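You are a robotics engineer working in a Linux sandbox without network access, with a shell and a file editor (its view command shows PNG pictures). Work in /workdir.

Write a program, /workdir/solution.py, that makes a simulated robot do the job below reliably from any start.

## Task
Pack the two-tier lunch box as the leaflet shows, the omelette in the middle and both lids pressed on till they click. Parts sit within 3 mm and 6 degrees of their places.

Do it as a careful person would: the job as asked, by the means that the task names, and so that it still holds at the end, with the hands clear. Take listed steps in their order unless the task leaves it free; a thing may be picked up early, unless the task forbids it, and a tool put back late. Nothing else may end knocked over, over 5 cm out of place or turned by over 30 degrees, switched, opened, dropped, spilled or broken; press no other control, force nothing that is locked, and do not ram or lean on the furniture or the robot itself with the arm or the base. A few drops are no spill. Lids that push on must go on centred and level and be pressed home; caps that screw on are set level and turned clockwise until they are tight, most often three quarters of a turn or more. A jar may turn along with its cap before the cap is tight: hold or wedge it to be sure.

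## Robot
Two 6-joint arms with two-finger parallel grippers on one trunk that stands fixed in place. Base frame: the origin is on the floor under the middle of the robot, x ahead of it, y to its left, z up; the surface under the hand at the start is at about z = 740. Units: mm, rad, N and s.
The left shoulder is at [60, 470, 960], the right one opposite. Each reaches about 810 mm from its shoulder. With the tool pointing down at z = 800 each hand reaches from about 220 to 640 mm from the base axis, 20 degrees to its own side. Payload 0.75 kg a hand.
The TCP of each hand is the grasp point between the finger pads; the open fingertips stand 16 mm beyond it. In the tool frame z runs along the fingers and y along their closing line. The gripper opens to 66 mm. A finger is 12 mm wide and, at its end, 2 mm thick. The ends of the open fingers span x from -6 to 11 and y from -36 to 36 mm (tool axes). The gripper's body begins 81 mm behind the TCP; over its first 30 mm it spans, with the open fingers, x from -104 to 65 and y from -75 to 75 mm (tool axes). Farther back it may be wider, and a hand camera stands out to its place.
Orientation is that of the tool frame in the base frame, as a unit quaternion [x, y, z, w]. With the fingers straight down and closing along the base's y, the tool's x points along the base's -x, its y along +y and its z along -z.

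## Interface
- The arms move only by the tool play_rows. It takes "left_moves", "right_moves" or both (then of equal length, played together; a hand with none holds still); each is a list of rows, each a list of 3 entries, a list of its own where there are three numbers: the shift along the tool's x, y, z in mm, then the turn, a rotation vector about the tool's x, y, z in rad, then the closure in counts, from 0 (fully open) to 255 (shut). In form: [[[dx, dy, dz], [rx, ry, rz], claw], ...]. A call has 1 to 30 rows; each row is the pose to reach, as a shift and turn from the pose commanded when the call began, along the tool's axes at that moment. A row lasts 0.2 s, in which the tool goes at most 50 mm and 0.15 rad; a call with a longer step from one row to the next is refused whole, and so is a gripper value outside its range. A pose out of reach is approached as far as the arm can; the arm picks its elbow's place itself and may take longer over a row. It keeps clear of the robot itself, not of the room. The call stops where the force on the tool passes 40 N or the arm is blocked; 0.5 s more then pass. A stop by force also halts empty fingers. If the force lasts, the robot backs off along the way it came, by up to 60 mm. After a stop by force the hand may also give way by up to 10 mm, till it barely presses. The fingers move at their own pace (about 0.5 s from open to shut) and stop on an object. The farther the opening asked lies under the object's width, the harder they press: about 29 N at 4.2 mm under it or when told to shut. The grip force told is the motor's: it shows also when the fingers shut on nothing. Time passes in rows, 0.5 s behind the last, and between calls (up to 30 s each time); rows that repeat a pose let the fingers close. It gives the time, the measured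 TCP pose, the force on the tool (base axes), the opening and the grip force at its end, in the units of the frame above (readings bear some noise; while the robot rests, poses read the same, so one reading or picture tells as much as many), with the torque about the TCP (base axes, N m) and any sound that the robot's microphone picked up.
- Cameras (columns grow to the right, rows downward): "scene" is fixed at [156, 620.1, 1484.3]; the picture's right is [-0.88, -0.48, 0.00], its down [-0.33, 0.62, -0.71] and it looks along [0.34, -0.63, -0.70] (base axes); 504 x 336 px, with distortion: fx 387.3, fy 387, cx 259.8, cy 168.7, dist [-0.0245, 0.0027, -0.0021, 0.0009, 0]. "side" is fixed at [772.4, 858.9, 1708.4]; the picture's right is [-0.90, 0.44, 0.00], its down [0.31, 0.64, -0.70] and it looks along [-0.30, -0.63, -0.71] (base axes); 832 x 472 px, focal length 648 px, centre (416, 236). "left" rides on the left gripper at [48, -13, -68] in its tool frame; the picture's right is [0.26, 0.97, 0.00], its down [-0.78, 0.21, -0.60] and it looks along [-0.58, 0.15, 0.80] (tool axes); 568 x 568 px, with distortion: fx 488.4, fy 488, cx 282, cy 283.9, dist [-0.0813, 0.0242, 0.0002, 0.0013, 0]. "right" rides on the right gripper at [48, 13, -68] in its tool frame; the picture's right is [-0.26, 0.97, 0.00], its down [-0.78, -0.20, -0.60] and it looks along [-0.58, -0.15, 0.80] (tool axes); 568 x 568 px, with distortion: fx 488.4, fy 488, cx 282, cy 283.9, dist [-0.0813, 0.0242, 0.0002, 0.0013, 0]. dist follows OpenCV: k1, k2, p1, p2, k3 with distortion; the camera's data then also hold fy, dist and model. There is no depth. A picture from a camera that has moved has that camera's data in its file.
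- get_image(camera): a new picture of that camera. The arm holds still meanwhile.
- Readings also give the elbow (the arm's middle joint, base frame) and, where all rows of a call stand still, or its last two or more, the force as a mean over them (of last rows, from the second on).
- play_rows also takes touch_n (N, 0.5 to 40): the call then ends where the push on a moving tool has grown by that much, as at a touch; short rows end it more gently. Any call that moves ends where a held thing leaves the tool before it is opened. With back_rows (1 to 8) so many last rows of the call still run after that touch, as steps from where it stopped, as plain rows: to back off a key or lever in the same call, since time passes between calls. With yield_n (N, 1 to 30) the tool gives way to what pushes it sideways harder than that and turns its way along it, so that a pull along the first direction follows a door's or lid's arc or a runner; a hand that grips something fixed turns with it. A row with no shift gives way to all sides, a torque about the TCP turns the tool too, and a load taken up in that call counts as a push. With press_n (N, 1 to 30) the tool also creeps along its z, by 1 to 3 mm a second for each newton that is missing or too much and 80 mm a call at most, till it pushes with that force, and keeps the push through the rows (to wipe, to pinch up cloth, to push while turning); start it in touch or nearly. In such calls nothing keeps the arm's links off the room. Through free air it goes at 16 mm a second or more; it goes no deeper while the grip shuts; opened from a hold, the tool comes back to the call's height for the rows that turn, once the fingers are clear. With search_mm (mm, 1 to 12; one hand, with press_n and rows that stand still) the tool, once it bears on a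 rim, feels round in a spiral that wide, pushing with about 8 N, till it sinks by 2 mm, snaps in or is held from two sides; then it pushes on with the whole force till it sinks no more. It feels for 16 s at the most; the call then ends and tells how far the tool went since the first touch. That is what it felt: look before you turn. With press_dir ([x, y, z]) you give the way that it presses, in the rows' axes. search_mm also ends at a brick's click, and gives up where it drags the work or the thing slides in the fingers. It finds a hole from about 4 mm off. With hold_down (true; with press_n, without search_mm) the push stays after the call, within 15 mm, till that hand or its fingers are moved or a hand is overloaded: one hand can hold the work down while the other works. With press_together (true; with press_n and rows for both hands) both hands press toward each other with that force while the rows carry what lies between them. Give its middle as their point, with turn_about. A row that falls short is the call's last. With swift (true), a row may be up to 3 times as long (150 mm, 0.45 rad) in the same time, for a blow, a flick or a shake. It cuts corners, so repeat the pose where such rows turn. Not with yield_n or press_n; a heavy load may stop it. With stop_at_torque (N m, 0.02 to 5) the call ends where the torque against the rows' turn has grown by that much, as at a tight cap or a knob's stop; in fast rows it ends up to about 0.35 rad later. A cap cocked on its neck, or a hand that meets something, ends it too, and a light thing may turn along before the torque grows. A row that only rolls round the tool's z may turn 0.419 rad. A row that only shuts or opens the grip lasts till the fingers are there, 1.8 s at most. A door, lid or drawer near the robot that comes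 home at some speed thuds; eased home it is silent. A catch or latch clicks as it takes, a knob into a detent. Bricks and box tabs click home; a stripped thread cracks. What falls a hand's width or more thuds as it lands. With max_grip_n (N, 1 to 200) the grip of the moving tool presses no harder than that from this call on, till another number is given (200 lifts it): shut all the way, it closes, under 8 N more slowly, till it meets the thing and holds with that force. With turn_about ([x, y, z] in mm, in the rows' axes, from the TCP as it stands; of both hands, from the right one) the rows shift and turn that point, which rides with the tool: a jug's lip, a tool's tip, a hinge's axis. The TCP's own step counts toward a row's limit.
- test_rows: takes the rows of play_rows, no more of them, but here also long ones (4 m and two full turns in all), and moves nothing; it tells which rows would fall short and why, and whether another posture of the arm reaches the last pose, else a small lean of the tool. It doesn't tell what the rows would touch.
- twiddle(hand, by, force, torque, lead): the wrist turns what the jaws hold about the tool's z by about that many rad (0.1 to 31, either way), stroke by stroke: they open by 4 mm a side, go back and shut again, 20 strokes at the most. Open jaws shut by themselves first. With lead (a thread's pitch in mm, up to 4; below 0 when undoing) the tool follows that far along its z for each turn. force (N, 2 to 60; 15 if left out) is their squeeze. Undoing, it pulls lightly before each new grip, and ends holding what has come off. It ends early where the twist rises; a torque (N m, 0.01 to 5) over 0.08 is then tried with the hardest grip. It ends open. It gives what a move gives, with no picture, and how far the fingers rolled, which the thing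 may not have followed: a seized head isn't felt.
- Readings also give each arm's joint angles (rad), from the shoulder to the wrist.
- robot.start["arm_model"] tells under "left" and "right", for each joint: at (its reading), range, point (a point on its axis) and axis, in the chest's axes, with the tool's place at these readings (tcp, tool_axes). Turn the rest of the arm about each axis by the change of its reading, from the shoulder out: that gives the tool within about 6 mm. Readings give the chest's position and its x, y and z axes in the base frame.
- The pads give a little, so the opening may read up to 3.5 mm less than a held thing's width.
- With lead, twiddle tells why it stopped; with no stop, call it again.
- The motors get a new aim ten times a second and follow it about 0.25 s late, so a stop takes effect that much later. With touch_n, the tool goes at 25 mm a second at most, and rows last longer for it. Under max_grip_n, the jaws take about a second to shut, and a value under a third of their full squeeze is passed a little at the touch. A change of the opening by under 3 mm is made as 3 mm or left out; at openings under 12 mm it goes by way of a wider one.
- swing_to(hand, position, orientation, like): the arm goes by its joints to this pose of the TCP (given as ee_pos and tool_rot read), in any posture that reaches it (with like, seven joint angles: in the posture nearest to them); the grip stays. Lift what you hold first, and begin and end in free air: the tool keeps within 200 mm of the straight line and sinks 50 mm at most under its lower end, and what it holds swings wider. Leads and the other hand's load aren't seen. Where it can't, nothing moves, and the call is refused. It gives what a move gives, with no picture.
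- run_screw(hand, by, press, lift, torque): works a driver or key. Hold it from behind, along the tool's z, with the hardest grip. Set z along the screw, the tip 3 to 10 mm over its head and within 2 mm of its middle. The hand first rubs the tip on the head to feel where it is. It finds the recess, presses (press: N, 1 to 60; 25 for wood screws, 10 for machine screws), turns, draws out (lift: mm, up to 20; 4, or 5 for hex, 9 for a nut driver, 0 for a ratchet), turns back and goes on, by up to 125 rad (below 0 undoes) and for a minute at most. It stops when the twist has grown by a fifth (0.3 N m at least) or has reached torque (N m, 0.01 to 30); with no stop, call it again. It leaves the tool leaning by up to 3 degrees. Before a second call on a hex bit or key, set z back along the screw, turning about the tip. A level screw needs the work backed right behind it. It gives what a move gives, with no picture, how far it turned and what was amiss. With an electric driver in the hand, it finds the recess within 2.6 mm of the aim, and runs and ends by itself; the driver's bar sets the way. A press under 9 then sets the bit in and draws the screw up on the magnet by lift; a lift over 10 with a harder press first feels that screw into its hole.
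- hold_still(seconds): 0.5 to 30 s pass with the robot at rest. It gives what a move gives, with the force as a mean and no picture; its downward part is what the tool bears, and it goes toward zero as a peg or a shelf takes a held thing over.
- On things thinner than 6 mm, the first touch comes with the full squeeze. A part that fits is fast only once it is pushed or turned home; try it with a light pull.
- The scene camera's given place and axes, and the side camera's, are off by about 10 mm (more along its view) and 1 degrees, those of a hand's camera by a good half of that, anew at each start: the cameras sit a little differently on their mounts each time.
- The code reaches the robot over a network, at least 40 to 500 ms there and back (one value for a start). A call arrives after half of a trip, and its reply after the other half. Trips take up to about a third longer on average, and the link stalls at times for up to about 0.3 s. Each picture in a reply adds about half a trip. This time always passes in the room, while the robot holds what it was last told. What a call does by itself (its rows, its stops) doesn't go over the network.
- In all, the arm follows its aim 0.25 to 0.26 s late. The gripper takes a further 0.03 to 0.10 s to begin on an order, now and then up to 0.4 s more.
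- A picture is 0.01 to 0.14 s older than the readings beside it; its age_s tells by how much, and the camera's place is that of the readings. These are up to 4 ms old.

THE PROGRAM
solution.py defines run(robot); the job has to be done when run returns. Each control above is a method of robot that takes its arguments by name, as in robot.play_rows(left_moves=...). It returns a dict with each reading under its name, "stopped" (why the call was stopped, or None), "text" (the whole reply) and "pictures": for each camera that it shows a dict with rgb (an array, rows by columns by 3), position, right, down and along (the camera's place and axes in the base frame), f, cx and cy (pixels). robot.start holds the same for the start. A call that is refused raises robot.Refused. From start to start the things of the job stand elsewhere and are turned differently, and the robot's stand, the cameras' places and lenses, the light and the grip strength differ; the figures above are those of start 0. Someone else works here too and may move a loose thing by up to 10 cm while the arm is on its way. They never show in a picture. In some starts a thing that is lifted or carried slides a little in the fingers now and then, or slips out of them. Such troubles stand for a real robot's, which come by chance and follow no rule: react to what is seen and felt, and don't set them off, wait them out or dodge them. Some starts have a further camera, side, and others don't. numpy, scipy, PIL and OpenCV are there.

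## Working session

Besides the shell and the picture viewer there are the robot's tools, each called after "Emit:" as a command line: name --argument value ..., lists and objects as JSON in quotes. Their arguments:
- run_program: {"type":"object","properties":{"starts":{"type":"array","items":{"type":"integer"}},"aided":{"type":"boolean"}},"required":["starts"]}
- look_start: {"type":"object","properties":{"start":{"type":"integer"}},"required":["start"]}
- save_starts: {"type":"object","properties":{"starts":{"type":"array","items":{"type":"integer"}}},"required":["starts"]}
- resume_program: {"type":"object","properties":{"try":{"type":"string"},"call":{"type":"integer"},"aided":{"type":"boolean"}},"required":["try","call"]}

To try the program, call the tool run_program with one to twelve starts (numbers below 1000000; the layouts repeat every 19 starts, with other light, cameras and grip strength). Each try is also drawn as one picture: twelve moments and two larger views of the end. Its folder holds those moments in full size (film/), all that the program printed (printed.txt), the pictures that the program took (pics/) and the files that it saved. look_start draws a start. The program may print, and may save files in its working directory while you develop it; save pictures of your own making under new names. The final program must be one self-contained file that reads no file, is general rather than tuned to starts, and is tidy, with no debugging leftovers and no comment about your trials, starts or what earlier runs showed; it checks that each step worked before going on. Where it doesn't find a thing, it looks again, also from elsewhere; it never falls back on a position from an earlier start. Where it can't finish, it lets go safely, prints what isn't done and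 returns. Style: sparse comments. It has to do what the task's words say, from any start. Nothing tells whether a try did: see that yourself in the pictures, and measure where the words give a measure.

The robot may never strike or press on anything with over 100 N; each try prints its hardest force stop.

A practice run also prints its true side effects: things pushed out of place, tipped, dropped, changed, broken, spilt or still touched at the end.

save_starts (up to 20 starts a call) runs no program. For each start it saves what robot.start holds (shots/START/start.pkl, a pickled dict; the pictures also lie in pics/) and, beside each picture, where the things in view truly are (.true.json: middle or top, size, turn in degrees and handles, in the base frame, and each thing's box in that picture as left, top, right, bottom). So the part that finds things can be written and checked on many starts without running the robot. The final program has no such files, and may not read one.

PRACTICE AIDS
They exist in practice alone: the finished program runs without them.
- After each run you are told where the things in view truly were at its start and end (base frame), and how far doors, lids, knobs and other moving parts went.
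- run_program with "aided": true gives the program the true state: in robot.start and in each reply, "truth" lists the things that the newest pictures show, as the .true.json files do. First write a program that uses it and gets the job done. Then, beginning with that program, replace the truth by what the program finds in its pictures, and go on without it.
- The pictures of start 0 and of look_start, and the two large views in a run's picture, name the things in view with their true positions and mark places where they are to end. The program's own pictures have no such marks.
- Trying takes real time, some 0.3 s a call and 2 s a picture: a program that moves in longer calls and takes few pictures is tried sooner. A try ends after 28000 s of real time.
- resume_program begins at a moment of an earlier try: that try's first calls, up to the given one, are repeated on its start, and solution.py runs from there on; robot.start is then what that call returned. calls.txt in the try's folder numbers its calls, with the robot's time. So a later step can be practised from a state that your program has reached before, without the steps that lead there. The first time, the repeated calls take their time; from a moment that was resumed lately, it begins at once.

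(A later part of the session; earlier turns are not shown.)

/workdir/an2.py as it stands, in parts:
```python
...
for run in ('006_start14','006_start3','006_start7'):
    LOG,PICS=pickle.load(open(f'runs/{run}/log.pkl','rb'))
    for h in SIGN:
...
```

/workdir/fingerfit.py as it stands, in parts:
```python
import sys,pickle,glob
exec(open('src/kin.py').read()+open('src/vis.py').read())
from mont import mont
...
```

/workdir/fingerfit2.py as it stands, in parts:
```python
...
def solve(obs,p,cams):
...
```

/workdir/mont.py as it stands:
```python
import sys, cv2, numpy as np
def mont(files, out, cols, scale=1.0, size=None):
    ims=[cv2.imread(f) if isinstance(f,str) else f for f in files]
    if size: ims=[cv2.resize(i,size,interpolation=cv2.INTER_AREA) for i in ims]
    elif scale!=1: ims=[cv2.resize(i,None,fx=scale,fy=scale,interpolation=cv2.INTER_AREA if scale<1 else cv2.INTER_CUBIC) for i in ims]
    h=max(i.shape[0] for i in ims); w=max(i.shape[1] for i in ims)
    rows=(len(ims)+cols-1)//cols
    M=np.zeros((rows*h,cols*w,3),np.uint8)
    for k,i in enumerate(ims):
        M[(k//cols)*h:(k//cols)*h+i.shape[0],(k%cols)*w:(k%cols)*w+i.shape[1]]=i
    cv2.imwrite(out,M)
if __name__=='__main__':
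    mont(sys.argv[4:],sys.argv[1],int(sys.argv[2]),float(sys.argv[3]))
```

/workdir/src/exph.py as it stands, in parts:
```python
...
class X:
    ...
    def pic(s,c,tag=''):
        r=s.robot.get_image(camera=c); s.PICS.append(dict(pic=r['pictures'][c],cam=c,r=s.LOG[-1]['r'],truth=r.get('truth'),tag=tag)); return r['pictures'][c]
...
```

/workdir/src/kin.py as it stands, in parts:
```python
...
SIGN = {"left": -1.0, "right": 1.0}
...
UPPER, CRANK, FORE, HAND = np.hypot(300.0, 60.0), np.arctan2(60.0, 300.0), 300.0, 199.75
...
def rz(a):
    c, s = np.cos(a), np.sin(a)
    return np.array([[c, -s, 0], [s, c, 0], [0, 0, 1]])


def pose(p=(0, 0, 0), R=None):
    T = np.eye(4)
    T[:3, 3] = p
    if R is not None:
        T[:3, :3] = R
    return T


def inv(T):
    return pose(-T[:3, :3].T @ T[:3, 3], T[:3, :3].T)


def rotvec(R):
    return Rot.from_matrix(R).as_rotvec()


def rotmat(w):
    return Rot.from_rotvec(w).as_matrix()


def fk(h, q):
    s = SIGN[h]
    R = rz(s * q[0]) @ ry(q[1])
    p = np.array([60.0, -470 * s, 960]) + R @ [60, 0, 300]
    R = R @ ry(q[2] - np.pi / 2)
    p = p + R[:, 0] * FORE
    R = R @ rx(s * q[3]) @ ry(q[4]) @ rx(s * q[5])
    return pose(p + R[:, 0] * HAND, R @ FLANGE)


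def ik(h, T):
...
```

```bash
cd /workdir && mkdir -p old && cp -r src dev.py old/ && python - <<'EOF'
s=open('src/kin.py').read()
s=s.replace('''def fk(h, q):''','''def twist(d):
    return pose(d[:3], rotmat(d[3:]))


def untwist(T):
    return np.r_[T[:3, 3], rotvec(T[:3, :3])]


def unit(v):
    return v / np.linalg.norm(v, axis=-1, keepdims=True)


def apply(T, P):
    return P @ T[:3, :3].T + T[:3, 3]


def spread(*values):
    """Three lengths in mm and three angles in degrees, as mm and radians."""
    return np.r_[values[:3], np.radians(values[3:])]


def fk(h, q):''')
open('src/kin.py','w').write(s)
EOF
cat > src/vis.py <<'EOF'


TABLE = 740.0
RED, GREEN, YELLOW = np.array([1.0, -1, 0]), np.array([-1.5, 1.5, 0]), np.array([0.6, 0.4, -1])
LIGHT, WHITE, NONE = np.ones(3) / 3, np.array([-0.6, 0, 1.4]), np.zeros(3)
UP = np.array([0.0, 0, 1])


def lookup(img, uv):
    flat = uv.reshape(-1, 2).astype(np.float32)
    n = len(flat)
    grid = np.zeros((n // 1024 + 1, 1024, 2), np.float32)
    grid.reshape(-1, 2)[:n] = flat
    out = cv2.remap(img, grid, None, cv2.INTER_LINEAR, borderMode=cv2.BORDER_REPLICATE)
    return out.reshape((-1,) + img.shape[2:])[:n].reshape(uv.shape[:-1] + img.shape[2:])


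def ring(length, width, radius, step=2.5):
    """Points and outward normals round a rounded rectangle."""
    P, N = [], []
    half = np.array([length, width]) / 2 - radius
    for k, s in enumerate([(1, 1), (-1, 1), (-1, -1), (1, -1)]):
        n = max(2, int(round(radius * np.pi / 2 / step)))
        for a in (k + (np.arange(n) + 0.5) / n) * np.pi / 2:
            N.append([np.cos(a), np.sin(a)])
            P.append(half * s + radius * np.array(N[-1]))
        a, span = (k + 1) * np.pi / 2, 2 * half[k % 2]
        n = max(1, int(round(span / (step * (1.5 if span > 100 else 1)))))
        for t in (np.arange(n) + 0.5) / n:
            N.append([np.cos(a), np.sin(a)])
            P.append(half * s + radius * np.array(N[-1]) + t * span * np.array([-np.sin(a), np.cos(a)]))
    return np.pad(P, ((0, 0), (0, 1))), np.pad(N, ((0, 0), (0, 1)))


def prism(length, width, radius, z0, z1, centre=(0, 0, 0)):
    """Half spaces (n, d) of a rounded box."""
    a = np.arange(16) * np.pi / 8
    N = np.stack([np.cos(a), np.sin(a), 0 * a], 1)
    d = np.abs(N[:, :2]) @ (np.array([length, width]) / 2 - radius) + radius + N @ centre
    return np.vstack([np.c_[N, d], [[0, 0, 1, z1], [0, 0, -1, -z0]]])


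def blocked(solid, eye, P, margin):
    """Whether the sight lines from eye to P pass through a convex solid."""
    room = solid[:, 3] + margin - solid[:, :3] @ eye
    rate = (P - eye) @ solid[:, :3].T
    t = room / np.where(np.abs(rate) < 1e-9, 1e-9, rate)
    return np.where(rate < 0, t, 0).max(1) < np.minimum(np.where(rate >= 0, t, 1).min(1), 1)


class Shape:
    """Edge samples: place, tangent, the two faces' normals, and the colour step at an outline and at a crease."""

    def __init__(self):
        self.E, self.solids, self.hollow = np.zeros((0, 6, 3)), [], None

    def add(self, P, tangent, n1, n2, outline, crease):
        self.E = np.concatenate([self.E, np.stack(np.broadcast_arrays(P, tangent, n1, n2, outline, crease), 1)])

    def line(self, a, b, n1, n2, outline, crease, step=1.5):
        a, b, n1, n2 = np.array([a, b, n1, n2], float)
        n = max(1, int(np.linalg.norm(b - a) / step))
        self.add(a + (np.arange(n)[:, None] + 0.5) / n * (b - a), unit(b - a), unit(n1), unit(n2), outline, crease)

    def loft(self, dims, profile, last):
        """Rings of (inset, height, outline, crease), from the foot up; the wall lies between the first two."""
        P, N = ring(*dims)
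        runs = np.diff([p[:2] for p in profile], axis=0)
        faces = [(0, -1)] + list(unit(runs[:, ::-1])) + [last]
        for k, (inset, z, outline, crease) in enumerate(profile):
            n1, n2 = (f[0] * N + f[1] * UP for f in sorted(faces[k:k + 2], key=lambda f: -f[1]))
            self.add(P - inset * N + z * UP, np.cross(UP, N), n1, n2, outline, crease)
        (inset, z0, outline, _), z1 = profile[0], profile[1][1]
        half = np.array([dims[0] / 2 - dims[2], dims[1] / 2 - dims[2], 0])
        for a in (np.arange(48) + 0.5) * np.pi / 24:
            n, face = rz(a)[:, 0], [faces[1][0], 0, faces[1][1]]
            corner = np.sign(n) * half + dims[2] * n
            self.line(corner - inset * n + (z0 + 1) * UP, corner + (z1 - 1) * UP, rz(a - np.pi / 48) @ face,
                      rz(a + np.pi / 48) @ face, outline, NONE, 2.5)
        self.solids.append(prism(dims[0] - 2 * inset, dims[1] - 2 * inset, dims[2] - inset, z0, z1))
        return self

    def hides(self, eye, P, margin):
        hidden = np.zeros(len(P), bool)
        for solid in self.solids:
            hidden |= blocked(solid, eye, P, margin)
        if self.hollow is not None and eye[2] > self.hollow[-2, 3]:
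            top, walls = self.hollow[-2, 3], self.hollow[:-2]
            mouth = P + (eye - P) * ((top - P[:, 2]) / np.maximum(eye[2] - P[:, 2], 1e-6))[:, None]
            inside = [(Q @ walls[:, :3].T < walls[:, 3] - gap).all(1) for Q, gap in ((P, -1), (mouth, 0.5))]
            hidden &= ~(inside[0] & inside[1] & (P[:, 2] > -self.hollow[-1, 3])) & (P[:, 2] < top + 0.6)
        return hidden


class Shot:
    def __init__(self, pic):
        self.rgb = cv2.GaussianBlur(np.asarray(pic["rgb"], np.float32), (0, 0), 0.7)
        u, _, vt = np.linalg.svd(np.array([pic["right"], pic["down"], pic["along"]], float).T)
        self.given = pose(pic["position"], u @ vt)
        self.f = np.array([pic["f"], pic.get("fy") or pic["f"]])
        self.c = np.array([pic["cx"], pic["cy"]], float)
        self.dist = np.zeros(5)
        if pic.get("dist") is not None:
            self.dist[:len(pic["dist"])] = pic["dist"][:5]
        self.free = np.zeros(self.rgb.shape[:2], np.float32)
        self.free[3:-3, 3:-3] = 1
        self.slope = None

    def project(self, X):
        z = np.maximum(X[..., 2], 1.0)
        x, y = np.clip(X[..., 0] / z, -1.5, 1.5), np.clip(X[..., 1] / z, -1.5, 1.5)
        k1, k2, p1, p2, k3 = self.dist
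        r2 = x * x + y * y
        k = 1 + r2 * (k1 + r2 * (k2 + r2 * k3))
        return np.stack([x * k + 2 * p1 * x * y + p2 * (r2 + 2 * x * x),
                         y * k + 2 * p2 * x * y + p1 * (r2 + 2 * y * y)], -1) * self.f + self.c

    def sees(self, uv):
        return lookup(self.free, uv) > 0.99


Edges = namedtuple("Edges", "uv normal colour rows")
Match = namedtuple("Match", "shift cov score count")


def trace(shot, T, shape, others=()):
    """The visible edge samples of a shape at T in the camera's frame, with their pixel motion per twist of the shape."""
    eye = inv(T)[:3, 3]
    E = shape.E
    ray = unit(E[:, 0] - eye)
    f1, f2 = -(ray * E[:, 2]).sum(1), -(ray * E[:, 3]).sum(1)
    outline = (f1 > 0) != (f2 > 0)
    colour = np.where(outline[:, None], E[:, 4], E[:, 5])
    X = apply(T, E[:, 0])
    uv = shot.project(X)
    i = np.flatnonzero((outline | (np.minimum(f1, f2) > 0.08)) & colour.any(1) & (X[:, 2] > 15) & shot.sees(uv)
                       & (np.abs((ray * E[:, 1]).sum(1)) < 0.97))
    i = i[~shape.hides(eye, E[i, 0], -0.5)]
    for back, other in others:
        i = i[~other.hides(back[:3, 3], apply(back, X[i]), 0.8)]
    E, X, uv = E[i], X[i], uv[i]
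    m = unit(np.cross(ray[i], E[:, 1]))
    m *= np.sign((m * np.where(outline[i, None], E[:, 3] + E[:, 2], E[:, 3] - E[:, 2])).sum(1))[:, None]
    normal = unit(shot.project(X + E[:, 1] @ T[:3, :3].T * 0.1) - uv + 1e-12)[:, ::-1] * [1, -1]
    gain = ((shot.project(X + m @ T[:3, :3].T * 0.1) - uv) * normal).sum(1)[:, None] * 10
    g = m * np.abs(gain)
    return Edges(uv, normal * np.sign(gain), colour[i], np.c_[g, np.cross(E[:, 0], g)])


def strength(drop):
    drop = np.maximum(drop, 0) ** 2
    return drop / (drop + 0.035 ** 2)


def steps(shot, edges, reach, count=3):
    """Offsets and strengths of the clearest colour steps along each normal."""
    uv, normal, colour, _ = edges
    d = np.arange(-reach - 1.5, reach + 2, 1.0)
    at = uv[:, None] + d[:, None] * normal[:, None]
    side = normal[:, None, ::-1] * [1.2, -1.2]
    rgb = (lookup(shot.rgb, at) + lookup(shot.rgb, at + side) + lookup(shot.rgb, at - side)) / 3
    level = (np.log(rgb + 10) * colour[:, None]).sum(2)
    drop = level[:, :-1] - level[:, 1:]
    a, b, c = drop[:, :-2], drop[:, 1:-1], drop[:, 2:]
    power = np.where((b >= a) & (b > c), b, 0) * shot.sees((at[:, 1:-2] + at[:, 2:-1]) / 2)
    k = np.argsort(-power, 1)[:, :count]
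    rows = np.arange(len(uv))[:, None]
    # The step is placed on plain pixel values, where blur doesn't pull it to the dark side.
    axis = rgb[rows, np.minimum(k + 4, len(d) - 1)] - rgb[rows, np.maximum(k - 1, 0)]
    slope = (np.diff(rgb, axis=1)[rows[..., None], np.clip(k[..., None] + np.arange(-1, 4), 0, len(d) - 2)]
             * axis[:, :, None]).sum(3)
    j = 1 + slope[..., 1:4].argmax(2)[..., None]
    a, b, c = (np.take_along_axis(slope, j + o, 2)[..., 0] for o in (-1, 0, 1))
    shift = np.clip((a - c) / np.minimum(2 * (a - 2 * b + c), -1e-6), -0.6, 0.6)
    return k - reach + j[..., 0] - 2 + shift, strength(power[rows, k])


def fit(shot, T, cov, shape, others, shift, widths=(5, 3, 1.8, 1.1, 0.8)):
    """Pulls a shape from T and a first twist onto the picture's edges, with a narrowing window."""
    info = np.linalg.inv(cov)
    for width in widths:
        at = T @ twist(shift)
        edges = trace(shot, at, shape, others)
        if len(edges.uv) < 8:
            return Match(np.zeros(6), cov, 0.0, 0)
        D, S = steps(shot, edges, int(2.5 * width + 1.5))
        J, step = edges.rows @ np.kron(np.diag([1, 0]), rotmat(-shift[3:])) + edges.rows * [0, 0, 0, 1, 1, 1], np.zeros(6)
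        for _ in range(6):
            like = S * np.exp(-0.5 * ((D - (J @ step)[:, None]) / width) ** 2)
            w = like / (like.sum(1, keepdims=True) + 0.15) / (6 * width ** 2)
            H = (J * w.sum(1)[:, None]).T @ J + info
            step = np.linalg.solve(H, J.T @ (w * D).sum(1) - info @ shift)
        shift = shift + step
    support = (S * np.exp(-0.5 * ((D - (J @ step)[:, None]) / 1.2) ** 2)).max(1)
    return Match(shift, np.linalg.inv(H), support.mean(), len(support))


def sweep(shot, edges, shifts):
    """Scores picture shifts of a shape's edges."""
    if shot.slope is None:
        level = cv2.GaussianBlur(np.log(shot.rgb + 10), (0, 0), 2.0)
        shot.slope = np.concatenate([cv2.Sobel(level, -1, 1, 0), cv2.Sobel(level, -1, 0, 1)], 2) * shot.free[..., None] / -6
    k = np.linspace(0, len(edges.uv) - 1, min(120, len(edges.uv))).astype(int)
    at = np.rint(edges.uv[k, None] + shifts).astype(int)
    slope = shot.slope[at[..., 1].clip(0, shot.rgb.shape[0] - 1), at[..., 0].clip(0, shot.rgb.shape[1] - 1)]
    across, along = ((slope @ (n[:, :, None] * edges.colour[k, None]).reshape(-1, 6, 1).astype(np.float32))[..., 0]
                     for n in (edges.normal[k], edges.normal[k, ::-1] * [1, -1]))
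    return strength(across - np.abs(along)).mean(0)


def search(shot, T, cov, shape, others=(), keep=4):
    """The best fit within the spread cov about T: picture shifts and the two next largest motions are tried out."""
    edges, info, root = trace(shot, T, shape, others), np.linalg.inv(cov), np.linalg.cholesky(cov)
    n = len(edges.uv)
    if n < 12:
        return Match(np.zeros(6), cov, 0.0, 0)
    J = edges.rows @ root
    slide = np.linalg.solve(edges.normal.T @ edges.normal + 0.02 * n * np.eye(2), edges.normal.T @ J)
    _, size, modes = np.linalg.svd((J - edges.normal @ slide) / np.sqrt(n), full_matrices=False)
    counts = np.minimum(size[:2] * 2.5 / 3, [6, 2]).astype(int)
    grids = [np.arange(-c, c + 1) * 2.5 / (c + 0.5) for c in counts]
    reach = int(min(np.linalg.norm(slide, 2), 40))
    shifts = 3.0 * np.stack(np.mgrid[-reach:reach + 1, -reach:reach + 1], -1).reshape(-1, 2)
    cost = (shifts @ np.linalg.inv(slide @ slide.T + 4 * np.eye(2)) * shifts).sum(1)
    shifts, cost, trials = shifts[cost < 12], cost[cost < 12], []
    for a, b in itertools.product(*grids):
        z = a * modes[0] + b * modes[1]
        guess = root @ (z - np.linalg.pinv(slide) @ slide @ z) if reach else root @ z
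        edges = trace(shot, T @ twist(guess), shape, others)
        if len(edges.uv) < 12:
            continue
        scores, J = sweep(shot, edges, shifts) - 0.002 * (cost + a * a + b * b), edges.rows
        for _ in range(2):
            k = scores.argmax()
            trials.append((scores[k], guess + np.linalg.solve(J.T @ J / 50 + info, J.T @ (edges.normal @ shifts[k]) / 50)))
            scores = np.where(np.linalg.norm(shifts - shifts[k], axis=1) > 8, scores, -1)
    starts = [np.zeros(6)] + [guess for score, guess in sorted(trials, key=lambda t: -t[0])[:keep] if score > 0 and reach > 1]
    return max((fit(shot, T, cov, shape, others, guess) for guess in starts),
               key=lambda m: m.score * m.count / (m.count + 20) - 0.003 * (m.shift @ info @ m.shift))
EOF
cat > src/parts.py <<'EOF'


BOX, TIER, CUP = (172.0, 58.0, 15.4), (165.9, 51.9, 12.5), (44.0, 44.0, 8.0)
CUPS = ("bean", "omelette", "tomato")
SIZE = {"rice": (172, 58, 42), "inner": (172, 58, 18), "upper": (166, 52, 32), "lid": (172, 58, 28),
        "divider": (3, 45, 41), "rack": (74, 68, 22), **{cup: (44, 44, 42) for cup in CUPS}}
PLUG, SLOT, POCKET, RACK_FLOOR = 6.0, 27.0, 21.0, 10.0
TIP = np.array([3.0, 0, 16.0])


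def tub(dims, height, wall, foot, floor, colour, inner):
    s = Shape().loft(dims, [(*foot, colour, NONE), (0, height, colour, LIGHT * 0.7), (wall, height, inner, LIGHT * 0.7)], (-1, 0))
    s.hollow = prism(dims[0] - 2 * wall, dims[1] - 2 * wall, dims[2] - wall, floor, height)
    return s


def top_lid():
    s = Shape().loft(BOX, [(0, 0, RED, NONE), (0, 24, RED, NONE), (2.4, 28, RED, LIGHT)], (0, 1))
    s.solids.append(prism(167.2, 53.2, 13, 24, 28))
    for (x, side), end in itertools.product(((52.15, -1), (54.0, 1), (57.2, -1), (59.05, 1)), (1, -1)):
        s.line([end * x, -21, 28], [end * x, 21, 28], UP, UP + [0.02 * side * end, 0, 0], NONE, [0, 1.2, -0.6], 3)
    return s


def divider():
    s = Shape()
    V = np.array([[0, 22.5, 4], [0, 22.5, 37], [0, 18.6, 41], [0, -18.6, 41], [0, -22.5, 37], [0, -22.5, 4]])
    normals = np.cross(unit(np.diff(V, axis=0)), [1, 0, 0])
    for k, (a, b, n) in enumerate(zip(V, V[1:], normals)):
        for face in np.array([[1, 0, 0], [-1, 0, 0]]):
            s.line(a + 1.46 * face, b + 1.46 * face, n, face, WHITE, LIGHT * (n[2] > 0.5), 1.3)
        if k:
            s.line(a - [1.1, 0, 0], a + [1.1, 0, 0], *sorted(normals[k - 1:k + 1], key=lambda v: -v[2]), WHITE, LIGHT, 0.7)
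    s.solids.append(np.vstack([np.c_[normals, (normals * V[:-1]).sum(1)], [[1, 0, 0, 1.5], [-1, 0, 0, 1.5], [0, 0, -1, 0]]]))
    return s


def rack():
    brown = RED + YELLOW * 0.5
    s = Shape().loft((73.6, 67.6, 2.4), [(0, 0.9, brown, NONE), (0, 9.2, brown, LIGHT)], (0, 1))
    s.solids += [prism(14, 56, 5, RACK_FLOOR, 22, (x, 0, 0)) for x in (-POCKET, POCKET)]
    return s


def finger_outline(opening, side):
    """Corners of a finger's outline in the tool frame: outer edge, tip, inner edge."""
    V = np.array([[20.9, 29.3, -47], [7.9, 2.4, 16], [7.9, 0, 16], [-1.9, 0, 16], [-24.9, 6.4, -48.5]])
    return (V + [0, opening / 2, 0]) * [1, side, 1]


def fingers(opening):
    s = Shape()
    for side in (1, -1):
        V = finger_outline(opening, side)
        s.line(V[1], V[1] * 0.5 + V[0] * 0.5, [1, 0, 0.4], [0, side, 0.4], -LIGHT, NONE, 0.7)
        s.line(V[2], V[3], UP, [0, -side, 0], -LIGHT, NONE, 0.4)
        s.line(V[3], V[3] * 0.35 + V[4] * 0.65, [-1, 0, 0.3], [0, -side, 0], -LIGHT, NONE, 0.9)
    return s


def hide_fingers(shot, mount, opening):
    covered = np.zeros(shot.free.shape, np.uint8)
    for side in (1, -1):
        V = apply(inv(mount), finger_outline(opening, side))
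        uv = shot.project(np.vstack([np.linspace(a, b, 12) for a, b in zip(V, V[1:])]))
        cv2.fillPoly(covered, [np.rint(np.vstack([uv, [shot.c[0] + side * 900, 1100]])).astype(np.int32)], 1)
    shot.free[cv2.dilate(covered, np.ones((9, 9), np.uint8)) > 0] = 0


SHAPES = {"rice": tub(BOX, 42, 2.5, (0, 2.6), 34, RED, RED), "inner": tub(BOX, 18, 2.6, (0.1, PLUG), 9, WHITE, LIGHT),
          "upper": tub(TIER, 31.8, 2.55, (0, 1.4), 3, -LIGHT, LIGHT), "lid": top_lid(), "divider": divider(), "rack": rack(),
          **{cup: tub(CUP, 42, 1.5, (0.85, 1.8), 40, colour, LIGHT) for cup, colour in zip(CUPS, (GREEN, YELLOW, RED))}}
EOF
cat > src/belief.py <<'EOF'


MODEL_NOISE = np.diag(spread(0.08, 0.08, 0.1, 0.08, 0.05, 0.05) ** 2)
ARM_ERRORS = np.r_[np.radians([1, 1, 1, 2.5, 2.5, 2.5]), spread(5, 5, 2, 0.6, 0.6, 0.1), spread(1, 1, 1.2, 0.4, 0.4, 0.4)]
ARM_PLAY = spread(0.35, 0.35, 0.4, 0.1, 0.1, 0.08)


def planar(mm, degrees):
    return spread(mm, mm, 0.03, 0.02, 0.02, degrees)


class Belief:
    """A Kalman filter over the arms' hidden errors and the things' poses."""

    def __init__(self):
        self.x, self.P = np.zeros(0), np.zeros((0, 0))

    def grow(self, sigma):
        n = len(sigma)
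        self.x, self.P = np.pad(self.x, (0, n)), np.pad(self.P, (0, n))
        index = np.arange(len(self.x) - n, len(self.x))
        self.loosen(index, sigma)
        return index

    def loosen(self, index, sigma, keep=1.0):
        self.x[index] *= keep
        self.P[index] *= keep
        self.P[:, index] *= keep
        self.P[index, index] += np.square(sigma)

    def predict(self, arm, body):
        """A thing's pose in a hand camera's frame, and its change with the state."""
        T, D = inv(arm.camera(self.x)) @ body.at(self.x), np.zeros((6, len(self.x)))
        for k in set(arm.chain()) | set(body.chain()):
            x = self.x.copy()
            x[k] += 1e-5
            D[:, k] = untwist(inv(T) @ inv(arm.camera(x)) @ body.at(x)) * 1e5
        return T, D

    def update(self, arm, body, T, D, wide, match):
        """Takes in a match that was fitted under the spread wide. A surprise is put down to the thing having moved."""
        data = np.linalg.inv(match.cov) - np.linalg.inv(wide)
        pull = np.linalg.solve(match.cov, match.shift)
        for slack in (None, body.slack):
            if slack is not None:
                self.loosen(body.index, slack)
            cov = D @ self.P @ D.T + MODEL_NOISE
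            post = np.linalg.inv(np.linalg.inv(cov) + data)
            shift = post @ pull
            if pull @ (match.shift - shift) < 25:
                break
        gain = self.P @ D.T @ np.linalg.inv(cov)
        self.x += gain @ shift
        explained = shift - MODEL_NOISE @ np.linalg.solve(cov, shift)
        self.x += gain @ (explained - untwist(inv(T) @ inv(arm.camera(self.x)) @ body.at(self.x)))
        self.P -= gain @ (cov - post) @ gain.T
        self.P = (self.P + self.P.T) / 2


class Body:
    """A thing whose pose is told from its parent: the room (None), another thing or the hand that holds it."""

    def __init__(self, belief, kind):
        self.belief, self.kind, self.shape, self.size = belief, kind, SHAPES[kind], np.array(SIZE[kind], float)
        self.index = belief.grow(np.ones(6))
        self.parent, self.base, self.pivot, self.slack = None, None, np.eye(4), None

    def put(self, parent, base, sigma, slack, pivot=(0, 0, 0)):
        self.parent, self.base, self.slack, self.pivot = parent, base, slack, pose(pivot)
        self.belief.loosen(self.index, sigma, 0.0)

    def local(self, x=None):
        return self.base @ self.pivot @ twist((self.belief.x if x is None else x)[self.index]) @ inv(self.pivot)

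    def at(self, x=None):
        return self.local(x) if self.parent is None else self.parent.at(x) @ self.local(x)

    def chain(self):
        return list(self.index) + (self.parent.chain() if self.parent else [])
EOF
cat > src/arm.py <<'EOF'


FRICTION = np.array([5.0, 13, 7, 2.5, 1, 4.5]) * 1e-3
LEARNING = np.array([0.4, 0.5, 0.35, 0.4, 0.3, 0.4])
LOW, HIGH = np.array([-3.0, -1.75, 0.12, -1.3, 0.25, -2.95]), np.array([3.0, 1.19, 2.7, 1.3, 2.1, 2.95])


def claw_for(opening):
    return float(np.interp(opening, [0, 13.9, 25.1, 45, 66], [255, 200, 160, 80, 0]))


class Arm:
    def __init__(self, robot, belief, side):
        self.robot, self.belief, self.side, self.claw = robot, belief, side, 0.0
        self.index, self.play = belief.grow(ARM_ERRORS), belief.grow(ARM_PLAY)
        self.shoulder = np.array([60.0, -470 * SIGN[side], 960])
        self.read(robot.start)
        self.command, self.bias, self.last_seen = self.reading, np.array([0, 10, -7, 0, 5, 0]) * 1e-3, self.reading
        self.given_mount = inv(self.reading) @ Shot(robot.start["pictures"][side]).given
        self.mount = self.given_mount

    def read(self, reply):
        get = lambda key: np.array(reply[f"{self.side}_{key}"], float)
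        self.reading = pose(get("ee_pos"), Rot.from_quat(get("tool_rot")).as_matrix())
        self.q, self.opening, self.force = np.delete(get("joint angles"), 2), float(get("grip_width")), get("contact_force")
        self.rest = inv(fk(self.side, self.q)) @ self.reading

    def chain(self):
        return list(self.index) + list(self.play)

    def frames(self, x):
        """The hidden errors: joint offsets, and misplacements before and after the arm."""
        x = self.belief.x if x is None else x
        e = x[self.index]
        return e[:6], pose(self.shoulder) @ twist(e[6:12]) @ pose(-self.shoulder), twist(e[12:] + x[self.play])

    def at(self, x=None):
        offsets, before, after = self.frames(x)
        return before @ fk(self.side, self.q + offsets) @ self.rest @ after

    def camera(self, x=None):
        return self.at(x) @ self.mount

    def joints(self, T):
        """The joint readings at which the hand truly is at T, or None."""
        offsets, before, after = self.frames(None)
        q = ik(self.side, inv(before) @ T @ inv(after))
        return None if q is None else q - offsets

    def reaches(self, T, bend=0.0):
        q = self.joints(T)
        return q is not None and bool((q > LOW).all() and (q < HIGH).all()) and q[2] > CRANK + bend

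    def send(self, targets, claws=None, **options):
        """Plays poses given as they would read, in as many calls as it takes."""
        claws = claws or [self.claw] * len(targets)
        for k in range(0, len(targets), 30):
            steps = [untwist(inv(self.command) @ T) for T in targets[k:k + 30]]
            rows = [[d[:3].tolist(), d[3:].tolist(), c] for d, c in zip(steps, claws[k:])]
            reply = self.robot.play_rows(**{self.side + "_moves": rows}, **options)
            self.read(reply)
            self.command, self.claw = targets[k + len(rows) - 1], rows[-1][2]
            if reply["stopped"]:
                break
        return reply

    def follow(self, path, pace, **options):
        """Runs through joint readings at pace mm a row, leading each joint by its friction."""
        rows, q, last = [], self.q, self.command
        for goal in path:
            lead = FRICTION * np.clip((goal - q) / 0.0015, -1, 1) - self.bias
            a, b = fk(self.side, q), fk(self.side, goal)
            d = untwist(inv(a) @ b)
            n = int(max(np.linalg.norm(d[:3]) / pace, np.abs(goal - q).max() / 0.1, np.linalg.norm(d[3:]) / 0.1)) + 1
            for k in range(0 if pace < 10 else 1, n + 1):
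                T = fk(self.side, q + (goal - q) * k / n + lead)
                d = untwist(inv(last) @ T)
                m = int(max(np.linalg.norm(d[:3]) / 48, np.linalg.norm(d[3:]) / 0.14)) + 1
                rows += [last @ twist(d * (j + 1) / m) for j in range(m)]
                last = T
            q = goal
        reply = self.send(rows + [last], **options)
        if reply["stopped"] or options:
            self.command = fk(self.side, self.q + lead)
        else:
            miss = ik(self.side, self.reading)
            miss = (self.q if miss is None else miss) - q
            if np.abs(miss).max() > 0.06:
                self.command = fk(self.side, self.q + lead)
            elif pace < 10:
                self.bias += LEARNING * np.clip(miss, -0.015, 0.015)
        return reply

    def line(self, T, pace=20.0, **options):
        """Moves the hand straight to T."""
        here = self.at()
        d = untwist(inv(here) @ T)
        n = int(np.linalg.norm(d[:3]) / 20) + 1
        path = [self.joints(here @ twist(d * (k + 1) / n)) for k in range(n)]
        if path[-1] is None:
            raise Trouble("a pose is out of reach")
        return self.follow([q for q in path if q is not None], pace, **options)

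    def settle(self, T, points=(TIP,), sideways=0.7, height=1.5, tries=8):
        """Corrects until the given points of the hand's frame are near their places at T."""
        for k in range(tries + 1):
            miss = apply(self.at(), np.array(points)) - apply(T, np.array(points))
            slack = 1 + 0.1 * k
            if np.linalg.norm(miss[:, :2], axis=1).max() < sideways * slack and np.abs(miss[:, 2]).max() < height * slack:
                return True
            if k < tries:
                self.line(T, 6.0)
        return False

    def grip(self, opening, **options):
        return self.send([self.command] * 2, [claw_for(opening)] * 2, **options)

    def shoot(self):
        shot = Shot(self.robot.get_image(camera=self.side)["pictures"][self.side])
        self.reading = shot.given @ inv(self.given_mount)
        self.rest = inv(fk(self.side, self.q)) @ self.reading
        d = untwist(inv(self.last_seen) @ self.reading)
        keep = 0.9 * np.exp(-np.linalg.norm(d[:3]) / 200 - np.linalg.norm(d[3:]))
        self.belief.loosen(self.play, ARM_PLAY * np.sqrt(1 - keep ** 2), keep)
        self.last_seen = self.reading
        return shot

    def find_mount(self, shot):
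        """Finds where the camera truly sits from the fingers in its picture."""
        turn = np.eye(6)
        turn[:3, 3:] = np.cross(np.eye(3), self.given_mount[:3, 3])
        cov = turn @ np.diag(spread(6, 6, 6, 0.5, 0.5, 0.5) ** 2) @ turn.T
        match = search(shot, inv(self.given_mount), cov, fingers(self.opening), keep=6)
        if match.score > 0.6:
            self.mount = inv(inv(self.given_mount) @ twist(match.shift))
        return match.score
EOF
sed -i '1s/^/import itertools\nfrom collections import namedtuple\n\n/' src/kin.py
cat > dev.py <<'EOF'
import sys,pickle,glob,json,time,os
for _f in ('kin','vis','parts','belief','arm'): exec(compile(open(f'/workdir/src/{_f}.py').read(),_f+'.py','exec'))
from mont import mont
np.set_printoptions(precision=2,suppress=True,linewidth=200)
NAMES={'rice tier':'rice','upper tier':'upper','inner lid':'inner','lunch box lid':'lid','bean cup':'bean','omelette cup':'omelette','tomato cup':'tomato','divider':'divider','divider rack':'rack'}
def truth_poses(things):
    out={}
    for t in things:
        if t['name'] in NAMES:
            n=NAMES[t['name']]; k=n+('2' if n in out else '')
            out[k]=pose([*t['centre'][:2],t['foot_top_z'][0]],rz(np.radians(t['yaw']+(90 if n=='divider' else 0))))
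    return out
def tool(r,h): return pose(r[h+'_ee_pos'], Rot.from_quat(r[h+'_tool_rot']).as_matrix())
def draw(shot,items,scale=1,im=None,gamma=.7):
    if im is None: im=cv2.resize((255*(shot.rgb[...,::-1]/255)**gamma).astype(np.uint8),None,fx=scale,fy=scale,interpolation=cv2.INTER_CUBIC)
    for T,shape,others in items:
        e=trace(shot,T,shape,others)
        if not len(e.uv): continue
        d,s=steps(shot,e,3); s=(s*np.exp(-.5*(d/1.2)**2)).max(1)
        for u,s in zip(e.uv,s): cv2.circle(im,tuple(((u+.5)*scale*16-8).round().astype(int)),12,(255,255,0) if s>.4 else (255,0,255),-1,cv2.LINE_AA,4)
    return im
EOF
cat > t_mount.py <<'EOF'
exec(open('dev.py').read())
class R: pass
for k in range(19):
    r=R(); r.start=pickle.load(open(f'shots/{k}/start.pkl','rb')); b=Belief(); out=[]
    for h in SIGN:
        a=Arm(r,b,h); t=time.time(); s=a.find_mount(Shot(r.start['pictures'][h])); out.append(f'{s:.2f} {untwist(inv(a.given_mount)@a.mount)*[1,1,1,57,57,57]} {time.time()-t:.1f}s')
    print(k,*out)
EOF
python t_mount.py
```

```text
0 0.93 [-1.52 -5.96  4.05  0.15  0.19  0.34] 1.5s 0.97 [ 2.11  0.21 -7.63 -0.4   0.46 -0.14] 1.3s
1 0.77 [-3.37  0.23 -5.22  0.16  0.27 -0.47] 1.2s 0.90 [ 5.15 -1.    9.78 -0.13  0.3  -0.04] 1.2s
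2 0.91 [ 5.06  1.02 -3.62 -0.31  0.07 -0.85] 1.1s 0.94 [-4.44 -8.59  9.01  0.13 -0.41  0.26] 1.2s
3 0.86 [-3.95 -0.8  -8.01 -0.29 -0.34 -0.14] 0.9s 0.96 [-1.39  1.95  2.64 -0.03 -0.15 -0.12] 1.3s
4 0.90 [-2.62  3.77 -9.4  -0.06  0.18  0.03] 1.2s 0.92 [ 4.13  8.49  1.57 -0.25 -0.11  0.45] 1.1s
5 0.91 [  1.29   1.77 -11.57   0.32   0.25  -0.24] 1.6s 0.91 [ 2.87  1.23 -0.75 -0.1  -0.   -0.55] 1.3s
6 0.86 [-0.9   5.96  4.91 -0.24 -0.22 -0.25] 0.8s 0.98 [-0.53  0.52  6.95  0.39  0.17  0.28] 1.3s
7 0.98 [ 4.12 -0.87 -8.91 -0.18  0.25 -0.61] 1.4s 0.93 [ 1.87 -5.82 14.54 -0.72  0.71  0.32] 1.5s
8 0.83 [ 7.9   0.67  3.51 -0.01  0.27  0.53] 1.7s 0.95 [ 0.83  1.02 -3.53 -0.27  0.24  0.58] 1.2s
9 0.84 [-1.7  -5.19 -2.28  0.14  0.72  0.16] 1.2s 0.98 [ 0.17  1.8  -9.81 -0.24 -0.06 -0.3 ] 1.2s
10 0.82 [ 0.86 -1.87 -1.34 -0.15  0.13 -0.49] 0.7s 0.92 [-2.38 -2.64 12.93 -0.15  0.06  0.36] 1.2s
11 0.88 [ 4.84 -0.28 11.24 -0.23  0.42  0.16] 1.6s 0.98 [ 2.48  0.35 17.91 -0.12 -0.02 -0.19] 1.3s
12 0.83 [ 4.82  0.98 -0.92 -0.63  0.56 -0.11] 1.3s 0.93 [-0.43  4.68 -6.39  0.17  0.08 -0.18] 1.2s
13 0.96 [ 6.49 -2.66  8.87  0.04  0.08  0.67] 1.3s 0.95 [ 2.65  0.28 10.22 -0.02 -0.1   0.39] 1.4s
14 0.86 [-3.84  7.21 -0.08 -0.49 -0.2   0.16] 1.3s 0.98 [-3.86  0.67 -4.34  0.08 -0.41 -0.54] 1.4s
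15 0.99 [ 5.69  0.79  1.22  0.08  0.23 -0.53] 1.5s 0.99 [ 2.28 -3.44 -4.08  0.12 -0.06  0.12] 1.3s
16 0.97 [-2.5  -2.59  1.32 -0.23 -0.04  0.02] 0.8s 0.95 [-0.93 -0.62  0.96 -0.41 -0.49 -0.26] 1.4s
17 0.91 [-1.2  -2.15 -0.14 -0.23  0.21  0.19] 1.5s 0.99 [-1.37 -2.79 -3.8   0.2   0.11 -0.29] 1.6s
18 0.82 [ 0.2   2.1  -0.68  0.16 -0.27  0.32] 1.0s 0.86 [  2.57  -0.42 -11.56   0.01  -0.18   0.33] 1.6s
```

```bash
cd /workdir && cat > src/world.py <<'EOF'


class Trouble(Exception):
    pass


class World:
    def __init__(self, robot):
        self.robot, self.belief, self.things = robot, Belief(), {}
        self.arms = {side: Arm(robot, self.belief, side) for side in SIGN}

    def add(self, name, T, mm, degrees):
        if name not in self.things:
            self.things[name] = Body(self.belief, name.rstrip("12"))
        self.things[name].put(None, T, planar(mm, degrees), planar(2, 2))

    def shoot(self, arm):
        shot = arm.shoot()
        hide_fingers(shot, arm.mount, arm.opening)
        return shot

    def blockers(self, arm, body):
        camera = arm.camera()
        reach = np.linalg.norm(body.at()[:3, 3] - camera[:3, 3]) + 180
        views = [(inv(b.at()) @ camera, b.shape) for b in self.things.values() if b is not body]
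        return [(back, shape) for back, shape in views if np.linalg.norm(back[:3, 3]) < reach]

    def observe(self, arm, shot, body, least=0.5):
        """Fits one thing in a picture and, if it is well seen, takes that in. None: too little of it is in view."""
        T, D = self.belief.predict(arm, body)
        own = D[:, body.index]
        wide = D @ self.belief.P @ D.T + MODEL_NOISE + (own * body.slack ** 2) @ own.T
        match = search(shot, T, wide, body.shape, self.blockers(arm, body))
        if match.count < 40:
            return None
        if match.score > least:
            self.belief.update(arm, body, T, D, wide, match)
        return match.score
EOF
sed -i "s/'belief','arm')/'belief','arm','world')/" dev.py
cat > t_ekf.py <<'EOF'
exec(open('dev.py').read())
class R:
    def get_image(s,camera): return dict(pictures={camera:s.pic})
rng=np.random.default_rng(0); OUT=[]
for run in sys.argv[1:]:
    LOG,PICS=pickle.load(open(f'runs/{run}/log.pkl','rb')); TP=truth_poses(PICS[0]['truth'])
    r=R(); r.start=pickle.load(open(f'shots/{run.split("start")[1]}/start.pkl','rb')); w=World(r)
    for n,T in TP.items():
        w.add(n,T@twist(planar(6,3)*rng.normal(size=6)),8,4)
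    for n in ('divider','divider2'): w.things[n].put(w.things['rack'],inv(TP['rack'])@TP[n],spread(.5,.8,.1,1,2,1),spread(.3,.3,.03,.3,1,.3))
    done=set()
    for P in PICS[3:]:
        a=w.arms[P['cam']]; a.read(P['r']); r.pic=P['pic']; t=time.time()
        if a not in done: a.find_mount(Shot(P['pic'])); done.add(a)
        shot=w.shoot(a); out=[]; before=a.at()
        for n,b in sorted(w.things.items(),key=lambda kv:np.linalg.norm(unit(apply(inv(a.camera()),kv[1].at()[:3,3]))-UP)+('div' in kv[0])):
            s=w.observe(a,shot,b)
            if s is not None: out.append(f'{n}:{s:.2f}')
        print(P['cam'][0],untwist(inv(before)@a.at())*[1,1,1,57,57,57],*out,f'{time.time()-t:.1f}s')
        OUT.append((P['pic'],a.camera(),{n:b.at() for n,b in w.things.items()}))
    for n,T in TP.items(): print(n,(w.things[n].at()-T)[:3,3],np.degrees(rotvec(T[:3,:3].T@w.things[n].at()[:3,:3])))
pickle.dump(OUT,open('ekf.pkl','wb'))
EOF
python t_ekf.py 005_start14 005_start12 005_start1 | cut -c1-150 | awk 'NR<=50 || NR>=90'
```

```text
r [ 6.25  1.42  0.45 -1.82  1.07  0.48] lid:0.81 upper:0.81 rice:0.55 2.6s
r [-3.74 -0.41  3.28  0.41  0.16  0.25] rice:0.72 upper:0.81 lid:0.53 inner:0.65 0.4s
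r [ 0.37  0.5   0.49  0.29 -0.06  0.2 ] rice:0.72 upper:0.85 inner:0.71 0.3s
r [ 1.52 -0.86 -1.   -0.21  0.23  0.14] rice:0.77 inner:0.70 omelette:0.74 upper:0.84 divider2:0.86 divider:0.81 0.4s
r [-0.82 -0.03  0.09  0.01  0.05 -0.02] rice:0.78 omelette:0.76 inner:0.69 rack:0.83 upper:0.82 lid:0.84 divider2:0.73 divider:0.74 0.3s
r [-0.28  0.47 -0.71 -0.16 -0.02  0.08] rice:0.78 upper:0.80 lid:0.65 0.3s
r [-0.27 -0.86  0.42  0.02  0.11 -0.03] lid:0.83 bean:0.70 upper:0.85 0.3s
r [-0.1  -0.02  0.1  -0.06  0.02  0.02] lid:0.75 upper:0.78 0.2s
r [ 0.16 -0.07  0.24 -0.07 -0.03  0.09] lid:0.85 upper:0.84 bean:0.87 inner:0.68 0.3s
r [ 0.02  0.16 -0.05 -0.08  0.01  0.01] lid:0.83 bean:0.90 upper:0.80 inner:0.74 0.3s
r [ 0.41 -0.13 -0.16 -0.05 -0.08 -0.02] lid:0.78 upper:0.71 inner:0.72 bean:0.89 rice:0.74 omelette:0.61 0.4s
r [ 0.33  0.22 -0.17 -0.07  0.06 -0.08] bean:0.79 lid:0.82 tomato:0.76 0.3s
r [-0.19  0.    0.08  0.07  0.08  0.07] bean:0.82 lid:0.81 0.2s
r [-0.   -0.04  0.1  -0.07  0.08  0.04] bean:0.87 lid:0.82 0.2s
r [-0.09  0.01  0.08  0.02  0.01 -0.  ] tomato:0.81 bean:0.77 0.1s
r [-0.22 -0.17  0.44 -0.01  0.12  0.05] tomato:0.77 bean:0.84 lid:0.80 upper:0.87 rice:0.72 0.3s
r [ 0.01  0.01  0.15  0.03  0.01 -0.05] tomato:0.79 bean:0.83 lid:0.85 0.2s
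r [-0.16  0.33 -0.01 -0.01  0.    0.04] omelette:0.80 inner:0.68 rack:0.89 divider2:0.68 0.2s
l [-2.87  2.02  0.09 -0.58 -1.25  1.56] inner:0.79 upper:0.49 2.2s
l [0.68 0.14 0.39 0.12 0.1  0.05] inner:0.86 0.2s
l [ 0.63 -1.64 -0.37 -0.08 -0.19 -0.  ] inner:0.80 omelette:0.90 upper:0.61 0.2s
l [ 0.06  0.29 -0.05  0.05 -0.01 -0.05] inner:0.83 0.2s
l [ 0.11  0.12 -0.06  0.06  0.05  0.  ] inner:0.82 0.2s
l [ 3.15 -0.41  0.71  0.05 -0.28 -0.01] upper:0.78 rice:0.78 0.3s
l [-1.04 -0.3  -0.3  -0.39  0.16  0.  ] upper:0.66 lid:0.81 bean:0.80 rice:0.69 0.3s
l [ 0.37 -0.46  0.12  0.02 -0.22  0.01] upper:0.81 rice:0.71 0.3s
l [-0.15 -0.45 -0.41 -0.07 -0.06 -0.1 ] upper:0.78 rice:0.59 0.2s
l [ 0.    0.41 -0.05  0.    0.07  0.06] upper:0.70 inner:0.76 lid:0.79 rice:0.72 0.3s
l [ 0.06  0.12 -0.37  0.02  0.   -0.01] rack:0.83 divider:0.77 divider2:0.88 0.2s
l [ 0.25 -0.02 -0.03  0.02  0.04  0.05] rack:0.78 inner:0.82 divider2:0.88 divider:0.83 0.2s
l [ 0.39  0.25  0.13 -0.02 -0.02  0.04] rack:0.80 omelette:0.87 divider:0.87 divider2:0.90 0.2s
l [ 0.19  0.12  0.07 -0.    0.05  0.01] rack:0.74 inner:0.81 divider:0.80 divider2:0.87 0.2s
l [ 0.01  0.01 -0.19  0.02 -0.06 -0.01] rack:0.82 inner:0.80 divider2:0.88 divider:0.86 0.2s
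l [ 0.22 -0.15  0.17 -0.02  0.03  0.02] rice:0.66 upper:0.80 lid:0.67 inner:0.78 0.4s
l [ 0.1  -0.23  0.08  0.   -0.04  0.02] rice:0.71 upper:0.82 lid:0.89 0.3s
l [ 0.03 -0.15 -0.2   0.    0.08 -0.02] rice:0.70 lid:0.70 bean:0.69 upper:0.73 tomato:0.69 omelette:0.93 0.4s
l [-0.01 -0.25  0.39  0.02 -0.06  0.01] rice:0.65 upper:0.84 inner:0.69 0.3s
l [ 0.22 -0.21 -0.12  0.1  -0.05 -0.01] rice:0.74 tomato:0.66 lid:0.84 bean:0.70 0.3s
rice [-1.33  0.27  0.02] [ 0.01 -0.    0.28]
upper [-0.88  0.63 -0.05] [-0.01 -0.01  0.48]
divider [-1.8   1.09  0.05] [0.39 0.54 0.38]
divider2 [-1.52  1.06  0.14] [0.2  0.41 0.45]
bean [-1.24 -0.2  -0.03] [-0.02 -0.01 -0.07]
omelette [-1.85  0.79 -0.01] [0.01 0.   0.07]
tomato [-1.5   0.16  0.02] [ 0.03 -0.02  0.02]
inner [-1.87  0.99  0.02] [-0.01  0.02  0.25]
lid [-0.97  0.12  0.04] [-0.02  0.01 -0.13]
rack [-1.14  0.69  0.03] [ 0.01 -0.02  0.35]
r [ 5.5  -1.47 -2.05 -2.32  2.84  4.53] rice:0.89 lid:0.85 tomato:0.81 3.8s
r [ 1.43  0.58 -1.37 -0.27  0.08  0.07] rice:0.68 lid:0.72 tomato:0.85 0.3s
upper [-3.98  3.69  0.01] [-0.05  0.    0.02]
divider [-5.02  3.02  0.11] [-0.17  0.19  0.63]
divider2 [-4.88  2.77  0.07] [-0.04  0.2   0.52]
bean [-1.88  2.28  0.02] [ 0.03 -0.01  0.44]
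omelette [-1.51  2.22 -0.02] [-0.01  0.   -0.08]
tomato [-2.88  1.7  -0.04] [-0.03  0.01 -0.15]
inner [-4.25  3.05  0.03] [-0.02 -0.    0.84]
lid [-1.74  3.16 -0.  ] [ 0.    0.   -0.09]
rack [-4.98  2.82  0.05] [0.01 0.02 0.56]
r [ 2.15 10.48 -1.66 -2.79 -0.34  1.74] tomato:0.83 rice:0.79 inner:0.83 3.5s
r [ 0.18  0.28  0.17 -0.23  0.56 -0.8 ] rice:0.74 bean:0.88 tomato:0.80 0.7s
r [-0.43 -0.86 -0.23  0.   -0.23 -0.38] rice:0.78 bean:0.93 tomato:0.80 0.2s
r [-0.16 -0.32 -0.05  0.06 -0.08 -0.03] rice:0.85 bean:0.92 tomato:0.85 0.2s
r [-0.34  0.22 -0.16  0.11 -0.07 -0.03] rice:0.83 tomato:0.84 0.2s
r [ 0.91  1.84 -0.19 -0.48  0.31 -0.11] rice:0.69 tomato:0.82 bean:0.92 inner:0.77 0.3s
r [ 1.29 -1.23 -0.83  0.06 -0.07  0.13] lid:0.88 rice:0.77 0.9s
r [ 0.26  0.01  0.26 -0.08  0.05 -0.1 ] lid:0.96 0.2s
r [-0.41 -0.02 -0.01 -0.05 -0.06 -0.04] lid:0.81 bean:0.84 0.2s
r [-0.02  0.09  0.01 -0.05 -0.01  0.01] lid:0.95 0.2s
r [ 0.2  -0.44 -0.02  0.07  0.03  0.06] lid:0.89 0.2s
r [-0.37 -0.23 -0.04  0.01 -0.11 -0.05] bean:0.86 rice:0.74 lid:0.91 0.2s
r [-0.32 -0.23  0.03  0.06 -0.01  0.06] bean:0.85 rice:0.70 lid:0.87 0.2s
r [-0.22 -0.01  0.25 -0.04 -0.06 -0.04] bean:0.91 lid:0.94 rice:0.87 0.3s
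r [-0.01 -1.79  0.38 -0.02  0.03  0.24] tomato:0.80 inner:0.74 rice:0.72 rack:0.86 upper:0.83 bean:0.94 0.5s
r [ 0.33 -0.49  0.3   0.01  0.04  0.01] tomato:0.84 inner:0.74 upper:0.77 rack:0.78 0.3s
r [ 0.33 -0.21  0.16  0.06 -0.04  0.  ] tomato:0.82 rice:0.77 rack:0.82 inner:0.79 divider:0.92 0.4s
r [ 0.49  0.36  0.13 -0.08  0.07 -0.04] omelette:0.77 bean:0.79 lid:0.84 rice:0.76 0.4s
r [ 0.23 -0.28 -0.01  0.09 -0.02  0.1 ] omelette:0.92 bean:0.90 0.2s
r [ 0.02 -0.18  0.04 -0.01 -0.06  0.  ] omelette:0.93 lid:0.90 0.2s
l [ 0.4  -0.56 -3.    2.61 -2.34 -6.36] inner:0.83 tomato:0.80 rice:0.72 upper:0.75 bean:0.85 lid:0.76 2.4s
l [-0.11 -1.6  -0.53 -0.01  0.57  0.27] inner:0.87 upper:0.85 rack:0.73 0.3s
l [-2.71 -1.8  -0.5   0.09  0.06  0.08] inner:0.77 upper:0.68 0.3s
l [-0.38  0.59  0.11  0.06  0.07 -0.15] inner:0.86 tomato:0.83 upper:0.48 rice:0.89 0.3s
l [ 0.01 -0.3   0.01 -0.02  0.01 -0.  ] inner:0.83 tomato:0.87 upper:0.54 0.3s
l [-1.72  1.07 -0.63 -0.08 -0.35  0.07] upper:0.85 inner:0.90 0.2s
l [ 1.76  0.37  0.96 -0.14  0.15 -0.15] upper:0.78 inner:0.80 0.3s
l [-0.23  0.25 -0.38  0.   -0.01  0.09] upper:0.79 0.2s
l [ 1.17  0.75  0.22 -0.16 -0.06 -0.07] upper:0.72 inner:0.80 0.2s
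l [ 0.39 -0.23  0.07  0.02 -0.02 -0.03] upper:0.75 inner:0.81 0.2s
l [ 1.4   0.16  0.7  -0.08 -0.13  0.12] rack:0.84 tomato:0.71 rice:0.78 inner:0.79 bean:0.76 divider:0.87 divider2:0.69 0.3s
l [-0.05 -0.33  0.8   0.01 -0.18 -0.08] rack:0.76 tomato:0.80 inner:0.80 rice:0.72 divider:0.85 divider2:0.94 0.3s
l [ 0.97 -0.67  0.3  -0.11 -0.01 -0.01] rack:0.77 inner:0.75 tomato:0.82 upper:0.91 divider:0.76 divider2:0.88 0.4s
l [ 0.01 -0.19  0.73  0.01 -0.1   0.05] rack:0.79 inner:0.83 upper:0.90 divider:0.88 divider2:0.92 0.3s
l [ 0.57  0.15 -0.14  0.06 -0.   -0.11] rack:0.72 tomato:0.74 inner:0.85 rice:0.75 bean:0.79 divider:0.84 divider2:0.78 0.3s
l [ 0.3  -0.85 -0.21  0.04 -0.06  0.09] rice:0.74 tomato:0.83 bean:0.82 0.2s
l [-0.27 -0.69  0.6   0.03 -0.07 -0.  ] rice:0.76 tomato:0.82 bean:0.78 0.2s
l [-0.66 -0.35 -1.02  0.08 -0.07 -0.03] rice:0.72 tomato:0.86 bean:0.94 0.2s
l [-0.44  0.75  0.09 -0.13 -0.1   0.  ] rice:0.75 tomato:0.80 bean:0.87 0.2s
l [-0.51 -0.25 -0.66  0.06 -0.04 -0.01] rice:0.56 bean:0.87 tomato:0.85 0.2s
rice [-3.06  3.67 -0.01] [-0.04 -0.01 -0.28]
upper [ 0.72  0.65 -0.07] [-0.04  0.01  0.57]
divider [ 1.73 -0.36 -0.02] [-0.02  0.07  0.08]
divider2 [ 1.75 -0.96 -0.02] [0.06 0.36 0.09]
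bean [-0.61  7.51 -0.05] [ 0.   -0.01  0.59]
omelette [ 2.13 -0.99 -0.02] [-0.01 -0.    0.22]
tomato [-1.08  3.57 -0.02] [-0.05  0.01  0.25]
inner [ 1.17 -0.69  0.09] [-0.01  0.01  0.35]
lid [ 2.2  -1.2   0.03] [-0.    0.01 -0.08]
rack [ 1.18 -0.38 -0.04] [ 0.02 -0.04 -0.02]
```

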